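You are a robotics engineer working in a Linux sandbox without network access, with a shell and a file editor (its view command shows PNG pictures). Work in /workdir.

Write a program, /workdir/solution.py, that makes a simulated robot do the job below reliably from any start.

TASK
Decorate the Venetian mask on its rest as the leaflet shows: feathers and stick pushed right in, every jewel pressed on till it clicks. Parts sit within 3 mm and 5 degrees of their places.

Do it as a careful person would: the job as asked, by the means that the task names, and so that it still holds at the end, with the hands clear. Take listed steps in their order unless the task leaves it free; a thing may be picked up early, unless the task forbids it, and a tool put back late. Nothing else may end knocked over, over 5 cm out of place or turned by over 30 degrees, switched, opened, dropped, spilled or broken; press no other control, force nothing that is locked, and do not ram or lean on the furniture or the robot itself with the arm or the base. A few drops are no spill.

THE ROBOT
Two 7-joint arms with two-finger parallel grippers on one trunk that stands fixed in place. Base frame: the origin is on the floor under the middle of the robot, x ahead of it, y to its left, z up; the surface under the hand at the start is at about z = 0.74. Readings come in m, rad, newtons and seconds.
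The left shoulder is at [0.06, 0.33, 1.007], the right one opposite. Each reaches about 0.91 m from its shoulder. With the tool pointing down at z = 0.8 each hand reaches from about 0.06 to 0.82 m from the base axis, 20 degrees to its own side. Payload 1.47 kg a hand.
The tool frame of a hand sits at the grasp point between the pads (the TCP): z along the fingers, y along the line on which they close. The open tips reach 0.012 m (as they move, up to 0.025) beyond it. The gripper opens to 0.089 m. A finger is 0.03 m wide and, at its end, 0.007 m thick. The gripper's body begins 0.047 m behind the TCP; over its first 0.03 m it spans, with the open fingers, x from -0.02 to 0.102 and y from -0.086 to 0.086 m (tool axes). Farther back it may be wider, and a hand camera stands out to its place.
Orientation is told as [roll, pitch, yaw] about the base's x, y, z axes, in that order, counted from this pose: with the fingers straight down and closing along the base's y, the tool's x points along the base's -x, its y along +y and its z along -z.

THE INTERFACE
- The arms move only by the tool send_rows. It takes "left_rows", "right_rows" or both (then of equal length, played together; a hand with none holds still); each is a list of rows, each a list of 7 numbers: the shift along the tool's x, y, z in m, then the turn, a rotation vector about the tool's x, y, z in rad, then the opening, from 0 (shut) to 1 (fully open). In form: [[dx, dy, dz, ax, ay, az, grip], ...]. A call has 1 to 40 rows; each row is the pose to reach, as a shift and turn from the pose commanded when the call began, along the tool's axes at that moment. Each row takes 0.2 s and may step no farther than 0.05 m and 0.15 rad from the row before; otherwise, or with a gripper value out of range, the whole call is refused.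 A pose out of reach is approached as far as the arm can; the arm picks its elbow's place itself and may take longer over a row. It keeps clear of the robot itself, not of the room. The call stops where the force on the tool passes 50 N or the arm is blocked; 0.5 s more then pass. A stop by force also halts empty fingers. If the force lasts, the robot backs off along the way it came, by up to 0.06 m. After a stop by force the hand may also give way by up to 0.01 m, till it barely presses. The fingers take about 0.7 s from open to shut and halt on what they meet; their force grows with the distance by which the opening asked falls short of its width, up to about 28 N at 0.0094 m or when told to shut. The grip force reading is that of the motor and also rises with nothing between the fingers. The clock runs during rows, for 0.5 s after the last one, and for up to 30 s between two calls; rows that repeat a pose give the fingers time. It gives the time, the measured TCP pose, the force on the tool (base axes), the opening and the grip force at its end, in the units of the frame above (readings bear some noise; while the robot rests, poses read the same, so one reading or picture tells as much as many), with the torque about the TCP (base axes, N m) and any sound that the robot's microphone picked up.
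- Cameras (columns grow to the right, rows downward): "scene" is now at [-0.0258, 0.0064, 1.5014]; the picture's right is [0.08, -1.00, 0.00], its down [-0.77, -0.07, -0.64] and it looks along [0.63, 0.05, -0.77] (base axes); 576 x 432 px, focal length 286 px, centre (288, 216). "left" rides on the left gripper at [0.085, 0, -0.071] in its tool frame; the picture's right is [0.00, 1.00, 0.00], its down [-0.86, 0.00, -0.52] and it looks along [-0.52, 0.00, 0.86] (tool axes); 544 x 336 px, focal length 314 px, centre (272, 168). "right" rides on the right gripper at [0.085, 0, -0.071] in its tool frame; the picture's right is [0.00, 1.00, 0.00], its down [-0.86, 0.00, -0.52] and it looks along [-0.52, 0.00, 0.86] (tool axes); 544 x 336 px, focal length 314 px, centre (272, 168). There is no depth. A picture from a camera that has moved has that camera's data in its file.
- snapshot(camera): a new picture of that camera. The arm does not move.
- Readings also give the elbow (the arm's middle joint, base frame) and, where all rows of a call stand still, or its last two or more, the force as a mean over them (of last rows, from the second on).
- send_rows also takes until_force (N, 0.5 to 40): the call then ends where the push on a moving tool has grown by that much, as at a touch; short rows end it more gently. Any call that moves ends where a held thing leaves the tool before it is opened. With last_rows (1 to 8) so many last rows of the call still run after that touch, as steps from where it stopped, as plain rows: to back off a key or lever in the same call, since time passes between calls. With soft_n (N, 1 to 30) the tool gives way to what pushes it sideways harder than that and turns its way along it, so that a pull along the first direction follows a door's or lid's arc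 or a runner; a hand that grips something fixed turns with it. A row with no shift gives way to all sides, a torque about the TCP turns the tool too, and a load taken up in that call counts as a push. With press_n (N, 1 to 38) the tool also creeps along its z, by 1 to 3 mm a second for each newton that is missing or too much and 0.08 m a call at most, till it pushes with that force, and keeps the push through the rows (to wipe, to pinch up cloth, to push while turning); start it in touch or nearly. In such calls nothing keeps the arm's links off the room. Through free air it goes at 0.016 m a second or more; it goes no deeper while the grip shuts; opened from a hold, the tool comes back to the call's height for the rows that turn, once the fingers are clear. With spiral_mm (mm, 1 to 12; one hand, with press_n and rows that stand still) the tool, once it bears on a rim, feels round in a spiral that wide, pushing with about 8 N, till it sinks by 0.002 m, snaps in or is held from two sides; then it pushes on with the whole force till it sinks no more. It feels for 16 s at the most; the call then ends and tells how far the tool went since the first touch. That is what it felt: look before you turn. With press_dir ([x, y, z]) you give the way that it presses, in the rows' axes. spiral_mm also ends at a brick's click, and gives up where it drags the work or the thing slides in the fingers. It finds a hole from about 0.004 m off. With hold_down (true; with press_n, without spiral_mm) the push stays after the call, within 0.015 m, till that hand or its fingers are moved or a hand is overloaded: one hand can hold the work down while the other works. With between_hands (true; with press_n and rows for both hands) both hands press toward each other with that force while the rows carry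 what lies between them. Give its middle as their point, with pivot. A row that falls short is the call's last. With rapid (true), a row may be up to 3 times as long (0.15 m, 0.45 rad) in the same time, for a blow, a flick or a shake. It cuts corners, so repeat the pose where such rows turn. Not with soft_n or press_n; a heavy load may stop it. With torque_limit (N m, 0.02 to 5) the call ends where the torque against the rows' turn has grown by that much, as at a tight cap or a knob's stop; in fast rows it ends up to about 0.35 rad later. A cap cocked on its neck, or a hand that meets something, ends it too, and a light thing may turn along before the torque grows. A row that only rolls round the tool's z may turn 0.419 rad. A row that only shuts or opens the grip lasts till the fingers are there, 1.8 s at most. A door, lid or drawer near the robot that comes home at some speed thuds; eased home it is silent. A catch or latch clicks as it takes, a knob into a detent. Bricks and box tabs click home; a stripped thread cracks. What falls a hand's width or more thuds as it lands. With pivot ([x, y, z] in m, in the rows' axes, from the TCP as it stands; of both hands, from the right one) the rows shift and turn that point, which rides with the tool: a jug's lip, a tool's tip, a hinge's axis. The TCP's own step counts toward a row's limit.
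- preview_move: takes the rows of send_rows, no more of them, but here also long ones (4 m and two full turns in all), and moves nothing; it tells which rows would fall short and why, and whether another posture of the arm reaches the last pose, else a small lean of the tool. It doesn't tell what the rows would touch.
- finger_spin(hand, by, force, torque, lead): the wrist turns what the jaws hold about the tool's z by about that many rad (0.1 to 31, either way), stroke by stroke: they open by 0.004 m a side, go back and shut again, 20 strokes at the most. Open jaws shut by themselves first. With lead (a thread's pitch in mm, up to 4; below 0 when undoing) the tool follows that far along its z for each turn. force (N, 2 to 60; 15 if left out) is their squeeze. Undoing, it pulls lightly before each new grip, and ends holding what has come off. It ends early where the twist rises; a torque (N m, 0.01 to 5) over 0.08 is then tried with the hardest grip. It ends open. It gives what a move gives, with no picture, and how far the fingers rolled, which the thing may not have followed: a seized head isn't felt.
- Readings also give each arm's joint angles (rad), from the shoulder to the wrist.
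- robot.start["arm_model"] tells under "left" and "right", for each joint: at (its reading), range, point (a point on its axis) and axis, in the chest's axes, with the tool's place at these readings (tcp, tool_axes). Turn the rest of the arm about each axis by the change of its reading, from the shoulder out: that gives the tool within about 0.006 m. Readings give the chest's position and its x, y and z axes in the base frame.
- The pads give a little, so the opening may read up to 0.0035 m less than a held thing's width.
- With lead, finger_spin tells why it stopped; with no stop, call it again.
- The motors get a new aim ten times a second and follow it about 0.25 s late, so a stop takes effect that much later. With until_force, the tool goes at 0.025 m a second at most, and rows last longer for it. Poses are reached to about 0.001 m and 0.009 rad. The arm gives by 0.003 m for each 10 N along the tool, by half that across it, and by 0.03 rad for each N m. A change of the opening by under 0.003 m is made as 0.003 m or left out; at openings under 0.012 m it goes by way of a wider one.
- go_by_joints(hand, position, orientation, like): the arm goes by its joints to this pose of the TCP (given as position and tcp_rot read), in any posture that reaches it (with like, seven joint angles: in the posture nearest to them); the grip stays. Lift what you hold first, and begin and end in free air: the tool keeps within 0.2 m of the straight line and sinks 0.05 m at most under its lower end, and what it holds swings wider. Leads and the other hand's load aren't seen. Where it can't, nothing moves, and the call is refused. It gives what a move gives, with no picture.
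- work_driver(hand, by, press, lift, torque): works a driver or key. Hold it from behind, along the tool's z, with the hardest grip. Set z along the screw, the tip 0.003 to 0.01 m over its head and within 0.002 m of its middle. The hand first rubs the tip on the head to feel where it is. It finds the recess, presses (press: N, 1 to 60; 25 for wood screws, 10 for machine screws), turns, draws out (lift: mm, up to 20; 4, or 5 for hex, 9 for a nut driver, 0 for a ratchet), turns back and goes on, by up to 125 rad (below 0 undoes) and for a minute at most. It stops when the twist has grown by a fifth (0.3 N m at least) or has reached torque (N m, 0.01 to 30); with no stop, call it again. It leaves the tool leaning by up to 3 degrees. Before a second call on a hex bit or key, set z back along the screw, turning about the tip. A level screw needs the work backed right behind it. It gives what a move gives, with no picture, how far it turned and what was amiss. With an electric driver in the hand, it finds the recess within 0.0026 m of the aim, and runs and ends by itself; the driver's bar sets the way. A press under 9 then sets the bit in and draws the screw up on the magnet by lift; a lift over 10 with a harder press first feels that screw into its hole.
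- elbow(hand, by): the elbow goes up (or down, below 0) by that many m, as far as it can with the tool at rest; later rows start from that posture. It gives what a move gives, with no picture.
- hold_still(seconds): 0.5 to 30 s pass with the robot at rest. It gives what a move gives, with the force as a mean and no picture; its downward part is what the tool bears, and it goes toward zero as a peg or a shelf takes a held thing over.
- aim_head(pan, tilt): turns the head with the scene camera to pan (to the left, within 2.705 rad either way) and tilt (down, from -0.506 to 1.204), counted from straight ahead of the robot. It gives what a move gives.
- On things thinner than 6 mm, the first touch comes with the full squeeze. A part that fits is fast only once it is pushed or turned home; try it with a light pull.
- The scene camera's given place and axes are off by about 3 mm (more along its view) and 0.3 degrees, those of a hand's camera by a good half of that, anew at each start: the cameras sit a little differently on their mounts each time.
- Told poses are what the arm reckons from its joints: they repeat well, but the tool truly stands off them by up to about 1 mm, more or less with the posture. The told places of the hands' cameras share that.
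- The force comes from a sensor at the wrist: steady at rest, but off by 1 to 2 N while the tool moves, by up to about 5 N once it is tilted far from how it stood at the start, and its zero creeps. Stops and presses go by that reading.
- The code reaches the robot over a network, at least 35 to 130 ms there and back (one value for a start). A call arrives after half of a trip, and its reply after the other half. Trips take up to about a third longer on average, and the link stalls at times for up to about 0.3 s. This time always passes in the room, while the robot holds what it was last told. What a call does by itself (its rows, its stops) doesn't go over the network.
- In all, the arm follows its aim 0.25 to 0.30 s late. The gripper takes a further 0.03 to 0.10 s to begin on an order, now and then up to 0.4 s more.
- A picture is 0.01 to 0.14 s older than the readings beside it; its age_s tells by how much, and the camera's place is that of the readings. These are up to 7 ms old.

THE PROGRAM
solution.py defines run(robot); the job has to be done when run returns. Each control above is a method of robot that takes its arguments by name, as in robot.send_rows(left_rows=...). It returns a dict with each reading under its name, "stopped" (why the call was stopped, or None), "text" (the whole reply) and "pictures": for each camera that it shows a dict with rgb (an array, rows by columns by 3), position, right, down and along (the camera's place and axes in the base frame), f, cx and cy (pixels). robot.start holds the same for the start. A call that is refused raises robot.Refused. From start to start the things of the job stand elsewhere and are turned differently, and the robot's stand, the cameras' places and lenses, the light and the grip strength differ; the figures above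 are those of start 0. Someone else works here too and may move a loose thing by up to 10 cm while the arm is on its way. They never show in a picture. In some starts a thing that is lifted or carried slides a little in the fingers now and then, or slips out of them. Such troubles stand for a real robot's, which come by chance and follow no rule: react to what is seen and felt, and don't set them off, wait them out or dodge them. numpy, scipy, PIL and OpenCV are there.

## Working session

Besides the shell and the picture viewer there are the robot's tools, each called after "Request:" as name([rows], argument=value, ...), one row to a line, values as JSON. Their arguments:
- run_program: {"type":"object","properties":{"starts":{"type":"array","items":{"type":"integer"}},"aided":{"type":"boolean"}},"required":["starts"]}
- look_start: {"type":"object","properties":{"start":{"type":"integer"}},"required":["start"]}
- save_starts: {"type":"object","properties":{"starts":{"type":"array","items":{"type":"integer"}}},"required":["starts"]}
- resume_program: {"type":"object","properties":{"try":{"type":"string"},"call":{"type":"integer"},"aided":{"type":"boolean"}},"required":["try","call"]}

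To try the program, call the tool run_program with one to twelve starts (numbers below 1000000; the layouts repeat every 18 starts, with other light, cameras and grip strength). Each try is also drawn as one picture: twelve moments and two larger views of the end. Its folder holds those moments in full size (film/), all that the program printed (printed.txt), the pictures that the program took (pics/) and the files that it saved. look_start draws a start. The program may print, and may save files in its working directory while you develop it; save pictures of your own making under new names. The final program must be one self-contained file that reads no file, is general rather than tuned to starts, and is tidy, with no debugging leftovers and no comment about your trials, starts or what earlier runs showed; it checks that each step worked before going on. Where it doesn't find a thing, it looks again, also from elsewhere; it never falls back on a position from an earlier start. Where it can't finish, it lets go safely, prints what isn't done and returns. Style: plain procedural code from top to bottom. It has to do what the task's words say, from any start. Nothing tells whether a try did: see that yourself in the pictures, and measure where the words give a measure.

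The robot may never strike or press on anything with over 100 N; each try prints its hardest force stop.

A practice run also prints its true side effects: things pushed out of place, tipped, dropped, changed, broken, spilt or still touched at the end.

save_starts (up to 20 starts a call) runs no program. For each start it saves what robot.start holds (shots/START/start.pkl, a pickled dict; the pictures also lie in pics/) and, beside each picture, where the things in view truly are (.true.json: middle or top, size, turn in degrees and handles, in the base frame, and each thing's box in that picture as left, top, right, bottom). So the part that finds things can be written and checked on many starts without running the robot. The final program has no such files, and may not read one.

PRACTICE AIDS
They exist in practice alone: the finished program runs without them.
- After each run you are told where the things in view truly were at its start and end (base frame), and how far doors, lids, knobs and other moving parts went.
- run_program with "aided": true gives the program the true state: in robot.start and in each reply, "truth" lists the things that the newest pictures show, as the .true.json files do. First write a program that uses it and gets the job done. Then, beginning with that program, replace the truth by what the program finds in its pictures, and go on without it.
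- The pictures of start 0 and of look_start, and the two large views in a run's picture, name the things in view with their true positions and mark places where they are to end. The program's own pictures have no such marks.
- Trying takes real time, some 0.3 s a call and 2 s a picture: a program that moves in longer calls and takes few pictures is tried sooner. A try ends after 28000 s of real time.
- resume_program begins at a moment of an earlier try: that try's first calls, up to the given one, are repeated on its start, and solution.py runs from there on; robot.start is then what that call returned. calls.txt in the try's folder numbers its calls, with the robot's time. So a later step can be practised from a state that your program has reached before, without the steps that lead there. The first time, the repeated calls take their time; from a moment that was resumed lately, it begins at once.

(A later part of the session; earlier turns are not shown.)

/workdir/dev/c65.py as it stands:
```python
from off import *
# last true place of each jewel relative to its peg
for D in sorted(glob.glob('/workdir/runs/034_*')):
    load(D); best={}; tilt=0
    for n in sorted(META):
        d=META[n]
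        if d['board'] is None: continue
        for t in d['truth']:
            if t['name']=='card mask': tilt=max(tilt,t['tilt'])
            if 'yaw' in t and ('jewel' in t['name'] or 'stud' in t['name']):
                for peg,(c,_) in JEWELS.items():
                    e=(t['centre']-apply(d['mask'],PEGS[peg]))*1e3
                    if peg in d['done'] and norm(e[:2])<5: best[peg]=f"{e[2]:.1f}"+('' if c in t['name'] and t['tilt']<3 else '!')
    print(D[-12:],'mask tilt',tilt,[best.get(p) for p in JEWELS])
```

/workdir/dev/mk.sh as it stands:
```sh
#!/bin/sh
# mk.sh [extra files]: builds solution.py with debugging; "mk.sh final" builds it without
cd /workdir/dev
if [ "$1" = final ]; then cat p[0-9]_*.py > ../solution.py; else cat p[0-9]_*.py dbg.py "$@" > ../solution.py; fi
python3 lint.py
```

Request:
run_program(starts=[227,245,263,219,208,237], aided=true)

```text
start 227: the program ran to its end; ended at 1038 s after 591 calls; force stops 0; side effects: none; picture: runs/039_start227/film.png
truly, at the start (base frame, m): lilac crown middle [0.613, 0.26, 0.761], turned -90.0 degrees; pink petal middle [0.616, 0.128, 0.761], turned -90.0 degrees; left yellow brow middle [0.494, 0.265, 0.761], turned -90.0 degrees; left pink frill middle [0.516, 0.135, 0.761], turned -90.0 degrees; right yellow brow middle [0.478, -0.405, 0.761], turned -90.0 degrees; right pink frill middle [0.476, -0.275, 0.761], turned -90.0 degrees; purple feather middle [0.656, -0.348, 0.765], turned -180.0 degrees; orange feather middle [0.602, -0.405, 0.765], turned -180.0 degrees; teal feather middle [0.548, -0.348, 0.765], turned -180.0 degrees; gold stick middle [0.383, -0.381, 0.765], turned -180.0 degrees; red jewel middle [0.418, -0.042, 0.758], turned 56.0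 degrees; white pearl stud middle [0.383, -0.069, 0.758], turned 19.0 degrees; green jewel middle [0.413, 0.037, 0.757], turned -90.0 degrees; blue jewel middle [0.413, 0.082, 0.757], turned -90.0 degrees; blue jewel middle [0.444, 0.148, 0.757], turned -33.0 degrees; teal jewel middle [0.419, 0.205, 0.757], turned 77.0 degrees
truly, at the end (base frame, m): lilac crown middle [0.57, -0.068, 0.779], turned -90.0 degrees; pink petal middle [0.555, -0.068, 0.783], turned -90.0 degrees; left yellow brow middle [0.531, -0.001, 0.779], turned -90.0 degrees; left pink frill middle [0.486, 0.031, 0.779], turned -90.0 degrees; right yellow brow middle [0.531, -0.136, 0.779], turned -90.0 degrees; right pink frill middle [0.485, -0.168, 0.779], turned -91.0 degrees; purple feather middle [0.629, 0.009, 0.763], turned -56.0 degrees; orange feather middle [0.652, -0.069, 0.763], turned -89.0 degrees; teal feather middle [0.629, -0.146, 0.763], turned -123.0 degrees; gold stick middle [0.422, -0.201, 0.762], turned 121.0 degrees; red jewel middle [0.546, -0.069, 0.793], turned 56.0 degrees; green jewel middle [0.564, -0.031, 0.788], turned 180.0 degrees; green jewel middle [0.564, -0.107, 0.788], turned -152.0 degrees; blue jewel middle [0.55, -0.16, 0.788], turned -30.0 degrees; blue jewel middle [0.538, -0.027, 0.788], turned -135.0 degrees; blue jewel middle [0.538, -0.111, 0.788], turned 12.0 degrees
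stick: it slipped out of the fingers
upper middle: the jewel has been moved
The mask is decorated.

start 245: the program ran to its end; ended at 1008 s after 569 calls; force stops 0; side effects: none; picture: runs/039_start245/film.png
truly, at the start (base frame, m): lilac crown middle [0.613, 0.26, 0.761], turned -90.0 degrees; pink petal middle [0.616, 0.128, 0.761], turned -90.0 degrees; left yellow brow middle [0.494, 0.265, 0.761], turned -90.0 degrees; left pink frill middle [0.516, 0.135, 0.761], turned -90.0 degrees; right yellow brow middle [0.478, -0.405, 0.761], turned -90.0 degrees; right pink frill middle [0.476, -0.275, 0.761], turned -90.0 degrees; purple feather middle [0.656, -0.348, 0.765], turned -180.0 degrees; orange feather middle [0.602, -0.405, 0.765], turned -180.0 degrees; teal feather middle [0.548, -0.348, 0.765], turned -180.0 degrees; gold stick middle [0.383, -0.381, 0.765], turned -180.0 degrees; red jewel middle [0.418, -0.042, 0.758], turned 56.0 degrees; white pearl stud middle [0.383, -0.069, 0.758], turned 19.0 degrees; green jewel middle [0.413, 0.037, 0.757], turned -90.0 degrees; blue jewel middle [0.413, 0.082, 0.757], turned -90.0 degrees; blue jewel middle [0.368, 0.082, 0.757], turned -90.0 degrees; blue jewel middle [0.444, 0.148, 0.757], turned -33.0 degrees
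truly, at the end (base frame, m): lilac crown middle [0.569, -0.068, 0.779], turned -90.0 degrees; pink petal middle [0.554, -0.068, 0.783], turned -90.0 degrees; left yellow brow middle [0.531, -0.001, 0.779], turned -90.0 degrees; left pink frill middle [0.485, 0.031, 0.779], turned -89.0 degrees; right yellow brow middle [0.53, -0.136, 0.779], turned -91.0 degrees; right pink frill middle [0.485, -0.168, 0.779], turned -90.0 degrees; purple feather middle [0.628, 0.009, 0.763], turned -56.0 degrees; orange feather middle [0.652, -0.069, 0.763], turned -90.0 degrees; teal feather middle [0.628, -0.147, 0.763], turned -124.0 degrees; gold stick middle [0.423, -0.202, 0.762], turned 122.0 degrees; red jewel middle [0.546, -0.069, 0.793], turned 57.0 degrees; green jewel middle [0.564, -0.031, 0.788], turned -179.0 degrees; green jewel middle [0.564, -0.107, 0.788], turned -152.0 degrees; blue jewel middle [0.55, -0.16, 0.788], turned -30.0 degrees; blue jewel middle [0.538, -0.111, 0.788], turned -46.0 degrees; blue jewel middle [0.538, -0.027, 0.788], turned -78.0 degrees
right crown: the jewel has been moved
The mask is decorated.

start 263: the program ran to its end; ended at 989 s after 537 calls; force stops 0; side effects: none; picture: runs/039_start263/film.png
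truly, at the start (base frame, m): lilac crown middle [0.613, 0.26, 0.761], turned -90.0 degrees; pink petal middle [0.616, 0.128, 0.761], turned -90.0 degrees; left yellow brow middle [0.494, 0.265, 0.761], turned -90.0 degrees; left pink frill middle [0.516, 0.135, 0.761], turned -90.0 degrees; right yellow brow middle [0.478, -0.405, 0.761], turned -90.0 degrees; right pink frill middle [0.476, -0.275, 0.761], turned -90.0 degrees; purple feather middle [0.656, -0.348, 0.765], turned -180.0 degrees; orange feather middle [0.602, -0.405, 0.765], turned -180.0 degrees; teal feather middle [0.548, -0.348, 0.765], turned -180.0 degrees; gold stick middle [0.383, -0.381, 0.765], turned -180.0 degrees; red jewel middle [0.418, -0.042, 0.758], turned 56.0 degrees; white pearl stud middle [0.383, -0.069, 0.758], turned 19.0 degrees; green jewel middle [0.413, 0.037, 0.757], turned -90.0 degrees; green jewel middle [0.325, 0.061, 0.746], turned 132.0 degrees; blue jewel middle [0.413, 0.082, 0.757], turned -90.0 degrees; blue jewel middle [0.444, 0.148, 0.757], turned -33.0 degrees
truly, at the end (base frame, m): lilac crown middle [0.569, -0.07, 0.779], turned -90.0 degrees; pink petal middle [0.554, -0.069, 0.783], turned -90.0 degrees; left yellow brow middle [0.53, -0.002, 0.779], turned -91.0 degrees; left pink frill middle [0.485, 0.03, 0.779], turned -89.0 degrees; right yellow brow middle [0.53, -0.137, 0.779], turned -90.0 degrees; right pink frill middle [0.486, -0.169, 0.779], turned -89.0 degrees; purple feather middle [0.629, 0.007, 0.763], turned -57.0 degrees; orange feather middle [0.652, -0.07, 0.763], turned -90.0 degrees; teal feather middle [0.628, -0.147, 0.763], turned -124.0 degrees; gold stick middle [0.423, -0.203, 0.762], turned 122.0 degrees; red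 jewel middle [0.546, -0.07, 0.793], turned 56.0 degrees; green jewel middle [0.564, -0.108, 0.788], turned -1.0 degrees; green jewel middle [0.564, -0.032, 0.788], turned 28.0 degrees; blue jewel middle [0.55, -0.161, 0.788], turned -29.0 degrees; blue jewel middle [0.538, -0.112, 0.788], turned -45.0 degrees; blue jewel middle [0.538, -0.028, 0.788], turned -78.0 degrees
The mask is decorated.

start 219: the program ran to its end; ended at 1171 s after 635 calls; force stops 0; side effects: none; picture: runs/039_start219/film.png
truly, at the start (base frame, m): lilac crown middle [0.613, 0.26, 0.761], turned -90.0 degrees; pink petal middle [0.616, 0.128, 0.761], turned -90.0 degrees; left yellow brow middle [0.494, 0.265, 0.761], turned -90.0 degrees; left pink frill middle [0.516, 0.135, 0.761], turned -90.0 degrees; right yellow brow middle [0.478, -0.405, 0.761], turned -90.0 degrees; right pink frill middle [0.476, -0.275, 0.761], turned -90.0 degrees; purple feather middle [0.656, -0.348, 0.765], turned -180.0 degrees; orange feather middle [0.602, -0.405, 0.765], turned -180.0 degrees; teal feather middle [0.548, -0.348, 0.765], turned -180.0 degrees; gold stick middle [0.383, -0.381, 0.765], turned -180.0 degrees; red jewel middle [0.413, -0.008, 0.758], turned -90.0 degrees; white pearl stud middle [0.369, -0.281, 0.758], turned -122.0 degrees; green jewel middle [0.413, 0.037, 0.757], turned -90.0 degrees; green jewel middle [0.31, 0.013, 0.746], turned 23.0 degrees; blue jewel middle [0.413, 0.082, 0.757], turned -90.0 degrees; blue jewel middle [0.319, 0.074, 0.746], turned 124.0 degrees
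truly, at the end (base frame, m): lilac crown middle [0.569, -0.07, 0.779], turned -90.0 degrees; pink petal middle [0.554, -0.07, 0.783], turned -89.0 degrees; left yellow brow middle [0.53, -0.002, 0.779], turned -89.0 degrees; left pink frill middle [0.485, 0.03, 0.779], turned -89.0 degrees; right yellow brow middle [0.53, -0.137, 0.779], turned -90.0 degrees; right pink frill middle [0.486, -0.169, 0.779], turned -90.0 degrees; purple feather middle [0.628, 0.008, 0.763], turned -56.0 degrees; orange feather middle [0.652, -0.07, 0.763], turned -90.0 degrees; teal feather middle [0.628, -0.148, 0.763], turned -124.0 degrees; gold stick middle [0.424, -0.203, 0.762], turned 122.0 degrees; red jewel middle [0.546, -0.07, 0.793], turned -90.0 degrees; green jewel middle [0.564, -0.108, 0.788], turned 1.0 degrees; green jewel middle [0.564, -0.032, 0.788], turned -66.0 degrees; blue jewel middle [0.55, -0.161, 0.788], turned -33.0 degrees; blue jewel middle [0.55, 0.021, 0.788], turned 63.0 degrees; blue jewel middle [0.538, -0.112, 0.788], turned -45.0 degrees
left outer brow: the left arm fell short
The mask is decorated.

start 208: the program ran to its end; ended at 944 s after 517 calls; force stops 0; side effects: none; picture: runs/039_start208/film.png
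truly, at the start (base frame, m): lilac crown middle [0.663, 0.26, 0.761], turned -90.0 degrees; pink petal middle [0.666, 0.128, 0.761], turned -90.0 degrees; left yellow brow middle [0.544, 0.265, 0.761], turned -90.0 degrees; left pink frill middle [0.566, 0.135, 0.761], turned -90.0 degrees; right yellow brow middle [0.528, -0.405, 0.761], turned -90.0 degrees; right pink frill middle [0.526, -0.275, 0.761], turned -90.0 degrees; purple feather middle [0.706, -0.348, 0.765], turned -180.0 degrees; orange feather middle [0.652, -0.405, 0.765], turned -180.0 degrees; teal feather middle [0.598, -0.348, 0.765], turned -180.0 degrees; gold stick middle [0.433, -0.381, 0.765], turned -180.0 degrees; red jewel middle [0.463, -0.008, 0.758], turned -90.0 degrees; white pearl stud middle [0.368, 0.211, 0.747], turned 100.0 degrees; green jewel middle [0.463, 0.037, 0.757], turned -90.0 degrees; green jewel middle [0.418, 0.037, 0.757], turned -90.0 degrees; blue jewel middle [0.463, 0.082, 0.757], turned -90.0 degrees; blue jewel middle [0.402, 0.109, 0.757], turned -58.0 degrees
truly, at the end (base frame, m): lilac crown middle [0.619, -0.069, 0.779], turned -90.0 degrees; pink petal middle [0.604, -0.069, 0.783], turned -90.0 degrees; left yellow brow middle [0.58, -0.002, 0.779], turned -89.0 degrees; left pink frill middle [0.535, 0.03, 0.779], turned -89.0 degrees; right yellow brow middle [0.581, -0.137, 0.779], turned -90.0 degrees; right pink frill middle [0.536, -0.169, 0.779], turned -91.0 degrees; purple feather middle [0.678, 0.009, 0.763], turned -56.0 degrees; orange feather middle [0.702, -0.068, 0.763], turned -89.0 degrees; teal feather middle [0.679, -0.146, 0.763], turned -123.0 degrees; gold stick middle [0.473, -0.203, 0.762], turned 122.0 degrees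; red jewel middle [0.596, -0.069, 0.793], turned -90.0 degrees; green jewel middle [0.614, -0.107, 0.788], turned 0.0 degrees; green jewel middle [0.614, -0.031, 0.788], turned -179.0 degrees; blue jewel middle [0.588, -0.111, 0.788], turned -44.0 degrees; blue jewel middle [0.588, -0.027, 0.788], turned -103.0 degrees; blue jewel middle [0.601, -0.16, 0.788], turned -29.0 degrees
The mask is decorated.

start 237: the program ran to its end; ended at 1151 s after 627 calls; force stops 0; side effects: none; picture: runs/039_start237/film.png
truly, at the start (base frame, m): lilac crown middle [0.613, 0.26, 0.761], turned -90.0 degrees; pink petal middle [0.616, 0.128, 0.761], turned -90.0 degrees; left yellow brow middle [0.494, 0.265, 0.761], turned -90.0 degrees; left pink frill middle [0.516, 0.135, 0.761], turned -90.0 degrees; right yellow brow middle [0.478, -0.405, 0.761], turned -90.0 degrees; right pink frill middle [0.476, -0.275, 0.761], turned -90.0 degrees; purple feather middle [0.656, -0.348, 0.765], turned -180.0 degrees; orange feather middle [0.602, -0.405, 0.765], turned -180.0 degrees; teal feather middle [0.548, -0.348, 0.765], turned -180.0 degrees; gold stick middle [0.383, -0.381, 0.765], turned -180.0 degrees; red jewel middle [0.413, -0.008, 0.758], turned -90.0 degrees; green jewel middle [0.413, 0.037, 0.757], turned -90.0 degrees; blue jewel middle [0.413, 0.082, 0.757], turned -90.0 degrees; blue jewel middle [0.319, 0.074, 0.746], turned 124.0 degrees; blue jewel middle [0.413, 0.127, 0.757], turned -90.0 degrees; blue jewel middle [0.368, 0.127, 0.757], turned -90.0 degrees
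truly, at the end (base frame, m): lilac crown middle [0.57, -0.069, 0.779], turned -90.0 degrees; pink petal middle [0.555, -0.069, 0.783], turned -90.0 degrees; left yellow brow middle [0.53, -0.002, 0.779], turned -90.0 degrees; left pink frill middle [0.485, 0.031, 0.779], turned -89.0 degrees; right yellow brow middle [0.531, -0.137, 0.779], turned -90.0 degrees; right pink frill middle [0.485, -0.169, 0.779], turned -91.0 degrees; purple feather middle [0.629, 0.009, 0.763], turned -56.0 degrees; orange feather middle [0.653, -0.069, 0.763], turned -90.0 degrees; teal feather middle [0.629, -0.147, 0.763], turned -124.0 degrees; gold stick middle [0.424, -0.202, 0.762], turned 122.0 degrees; red jewel middle [0.546, -0.069, 0.793], turned -90.0 degrees; green jewel middle [0.564, -0.107, 0.788], turned 0.0 degrees; green jewel middle [0.564, -0.031, 0.788], turned -66.0 degrees; blue jewel middle [0.55, -0.16, 0.788], turned -29.0 degrees; blue jewel middle [0.55, 0.022, 0.788], turned 88.0 degrees; blue jewel middle [0.538, -0.111, 0.788], turned -46.0 degrees
right brow: it slipped out of the fingers
The mask is decorated.
```

```bash
cd /workdir/dev; for d in ../runs/039_*; do echo ${d: -3} $(grep -h "JFROM" $d/log.txt | sed 's/ *JFROM//'); done; sed -i 's/034_/039_/' c65.py; python3 c65.py; grep -B8 -A4 "PRINT left outer brow" ../runs/039_start219/log.txt | cut -c1-150; grep -h "mv . 39\|mv . 28" ../runs/039_start227/log.txt | cut -c1-110
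```

```text
208 [21] (299.9 600.1 1005.7)
219 [21] (300.3 601.1 1004.7) [448] (296.6 600.1 1004.4) [627] (299.1 -599.7 1005.4)
227 [21] (299.0 599.5 1003.7) [496] (300.4 -599.8 1003.8) [583] (300.2 -599.7 1002.9)
237 [21] (299.9 600.8 1004.1) [619] (299.2 -599.1 1004.3)
245 [21] (299.1 599.9 1004.9)
263 [21] (299.4 600.4 1005.1)
039_start208 mask tilt 0 ['1.9', '1.9', '0.9', '0.9', '0.9', '0.9', '0.9', '0.9', '0.9', '0.9']
039_start219 mask tilt 0 ['2.4', '2.4', '1.4', '1.4', '1.4', '1.4', '1.4', '1.4', '1.4', '1.3']
039_start227 mask tilt 0 ['2.5', '2.5', '1.5', '1.5', '1.4', '1.5', '1.5', '1.5', '1.4', None]
039_start237 mask tilt 0 ['3.1', '3.1', '2.1', '2.1', '2.0', '2.1', '2.1', '2.1', '2.0', '2.1']
039_start245 mask tilt 0 ['1.9', '1.9', '0.9', '0.9', '0.9', '0.9', '0.9', '0.9', '0.9', '0.9']
039_start263 mask tilt 0 ['1.9', '1.9', '0.9', '0.9', '0.9', '0.9', '0.9', '0.8', '0.9', '0.8']
[421] STEP left outer brow t 765.7 cpu 17
[425]   jewel pearl 2 0.95 (-208.0 144.5 -30.8) moved (0.1 -0.1 -0.2) tilt 126 az 169 err (-0.4 0.5 -0.1) blue  T128
[425]   jewel red 2 0.79 (-208.5 144.5 -32.3) moved (-0.6 -0.9 -0.8) tilt 108 az 170 err (-1.0 0.5 -1.7) blue  T128
[430]   jewel pearl 3 0.92 (-207.9 144.6 -30.3) moved (0.0 0.2 0.4) tilt 123 az 166 err (-0.4 0.6 0.3) blue  T128
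[432]     mv r 2.5 (-212.1 144.7 -11.6) F (-0.1 -0.2 0.3) w 20.9 T
[434]   take right (-211.6 145.4 -10.6 -0.1 0.0 -11.8) off (0.1 0.1 2.9) w 14.0 14.0 27.5
[438]     mv r 2.5 (-144.5 46.4 0.1) F (0.0 -0.1 0.4) w 14.0 T
[446]   jewel blue 2 0.89 (-145.4 51.6 -19.5) moved (-0.1 -0.1 -0.0) tilt 131 az -90 err (-0.6 0.8 0.1) blue  T128
[447] PRINT left outer brow: the left arm fell short
[448]     JFROM (296.6 600.1 1004.4)
[449]     JOINTS left (1.2 -1.7 -0.8 2.2 -1.2 2.3 -0.9) (0.5 -0.9 -1.0 2.3 -0.7 1.5 -1.4) None dt 1.8
[455]   jewel blue 2 0.90 (-144.7 51.8 -19.7) moved (-0.2 -0.1 -0.0) tilt 131 az -91 err (0.1 0.9 -0.1) blue  T128
[460]   jewel blue 3 0.88 (-144.6 51.8 -19.6) moved (0.1 0.1 0.1) tilt 132 az -90 err (0.2 1.0 -0.0) blue  T128
[314]     mv r 28 (39.0 -0.3 33.9) F (-0.8 0.3 2.0) w 14.0 T heard: snap
[334]     mv r 28 (10.9 -1.1 33.5) F (-0.6 0.4 1.4) w 18.4 T heard: snap
[362]     mv r 28 (36.0 -49.6 29.6) F (0.2 -0.4 1.1) w 14.0 T heard: snap
[382]     mv r 28 (36.2 44.7 29.5) F (-0.7 -0.1 2.0) w 14.0 T heard: snap
[404]     mv r 28 (18.0 -98.1 29.6) F (2.8 -0.2 -0.2) w 14.0 T heard: snap
[424]     mv r 28 (4.5 -48.3 29.5) F (0.8 -0.1 0.9) w 13.6 T
[430]     mv r 39 (10.5 -42.9 41.0) F (-0.7 -0.8 3.7) w 0.0 T heard: snap
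[449]     mv r 28 (5.2 45.8 29.3) F (-0.2 0.5 0.6) w 14.0 T heard: snap
[469]     mv r 28 (18.0 96.5 29.3) F (0.9 1.3 1.1) w 14.0 T heard: snap
[488]     mv r 28 (-37.5 -105.9 29.2) F (-0.7 -0.7 1.7) w 13.6 T
[494]     mv r 39 (-38.4 -98.9 41.4) F (-1.2 -0.7 3.5) w 0.0 T heard: snap
[515]     mv l 28 (-38.8 104.8 29.3) F (-0.4 0.9 -0.3) w 13.6 T heard: snap
```

```bash
cd /workdir/dev; ls; cat mk.sh
```

```text
a1.py
a10.py
a11.py
a12.py
a2.py
a3.py
a4.py
a5.py
a6.py
a7.py
a8.py
a9.py
b1.py
b2.py
b3.py
b4.py
b5.py
b6.py
b7.py
b8.py
b9.py
bak10
bak11
bak12
bak5
bak6
bak7
bak8
bak9
c0.py
c1.py
c20.py
c21.py
c22.py
c23.py
c24.py
c25.py
c26.py
c27.py
c28.py
c29.py
c30.py
c31.py
c32.py
c33.py
c34.py
c35.py
c36.py
c37.py
c38.py
c39.py
c40.py
c41.py
c42.py
c43.py
c44.py
c45.py
c46.py
c47.py
c48.py
c49.py
c50.py
c51.py
c52.py
c53.py
c54.py
c55.py
c56.py
c57.py
c58.py
c59.py
c60.py
c61.py
c62.py
c63.py
c64.py
c65.py
c66.py
c67.py
c68.py
c70.py
c71.py
c72.py
c73.py
c74.py
c75.py
c76.py
c77.py
c78.py
c79.py
c80.py
c81.py
c82.py
cal0.pkl
cal7.pkl
dbg.py
e1.py
e10.py
e11.py
e12.py
e13.py
e14.py
e15.py
e16.py
e2.py
e3.py
e4.py
e5.py
e6.py
e7.py
e8.py
e9.py
ed.py
fin.py
final_029.py
final_035.py
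final_036.py
g1.py
jd.py
jlist.pkl
lib0.py
lint.py
maskortho.pkl
mk.sh
mont.py
off.py
ov.pkl
p1_kit.py
p2_motion.py
p3_vision.py
p4_jewelvision.py
p5_find.py
p6_parts.py
p7_jewels.py
p8_run.py
pv.sh
rs.py
st.py
sym.pkl
t1.py
t2.py
t3.py
t4.py
t5.py
t6.py
t7.py
t8.py
v0.py
x1.py
x2.py
x3.py
x4.py
x5.py
x6.py
x7.py
x8.py
#!/bin/sh
# mk.sh [extra files]: builds solution.py with debugging; "mk.sh final" builds it without
cd /workdir/dev
if [ "$1" = final ]; then cat p[0-9]_*.py > ../solution.py; else cat p[0-9]_*.py dbg.py "$@" > ../solution.py; fi
python3 lint.py
```

```bash
cd /workdir/dev; ./mk.sh final; wc ../solution.py; awk 'length>100' ../solution.py | head; grep -n -i "debug\|truth\|pickle\|open(" ../solution.py | head; cp ../solution.py final_040.py; diff final_036.py final_040.py
```

```text
1737 lines
 1736 10749 78485 ../solution.py
350c350,351
<     """Takes a hand out of the way, and unwinds its arm there."""
---
>     """Takes a hand out of the way, and unwinds its arm there. It rises on a slant, since an arm
>     that reaches far across may not be able to lift straight up."""
354a356,357
>     now = above(arm['aim'])
>     aside = shifted(now, 0.15 * (T - now)[:3, 3])
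356c359
<         move(hand, raised(arm['aim'], max(0.0, 0.90 - arm['aim'][2, 3])), T)
---
>         move(hand, now, raised(aside, max(0.0, 0.90 - aside[2, 3])), T)
361a365,366
>         if state['reply']['stopped']:
>             raise Trouble(state['reply']['stopped'])
```

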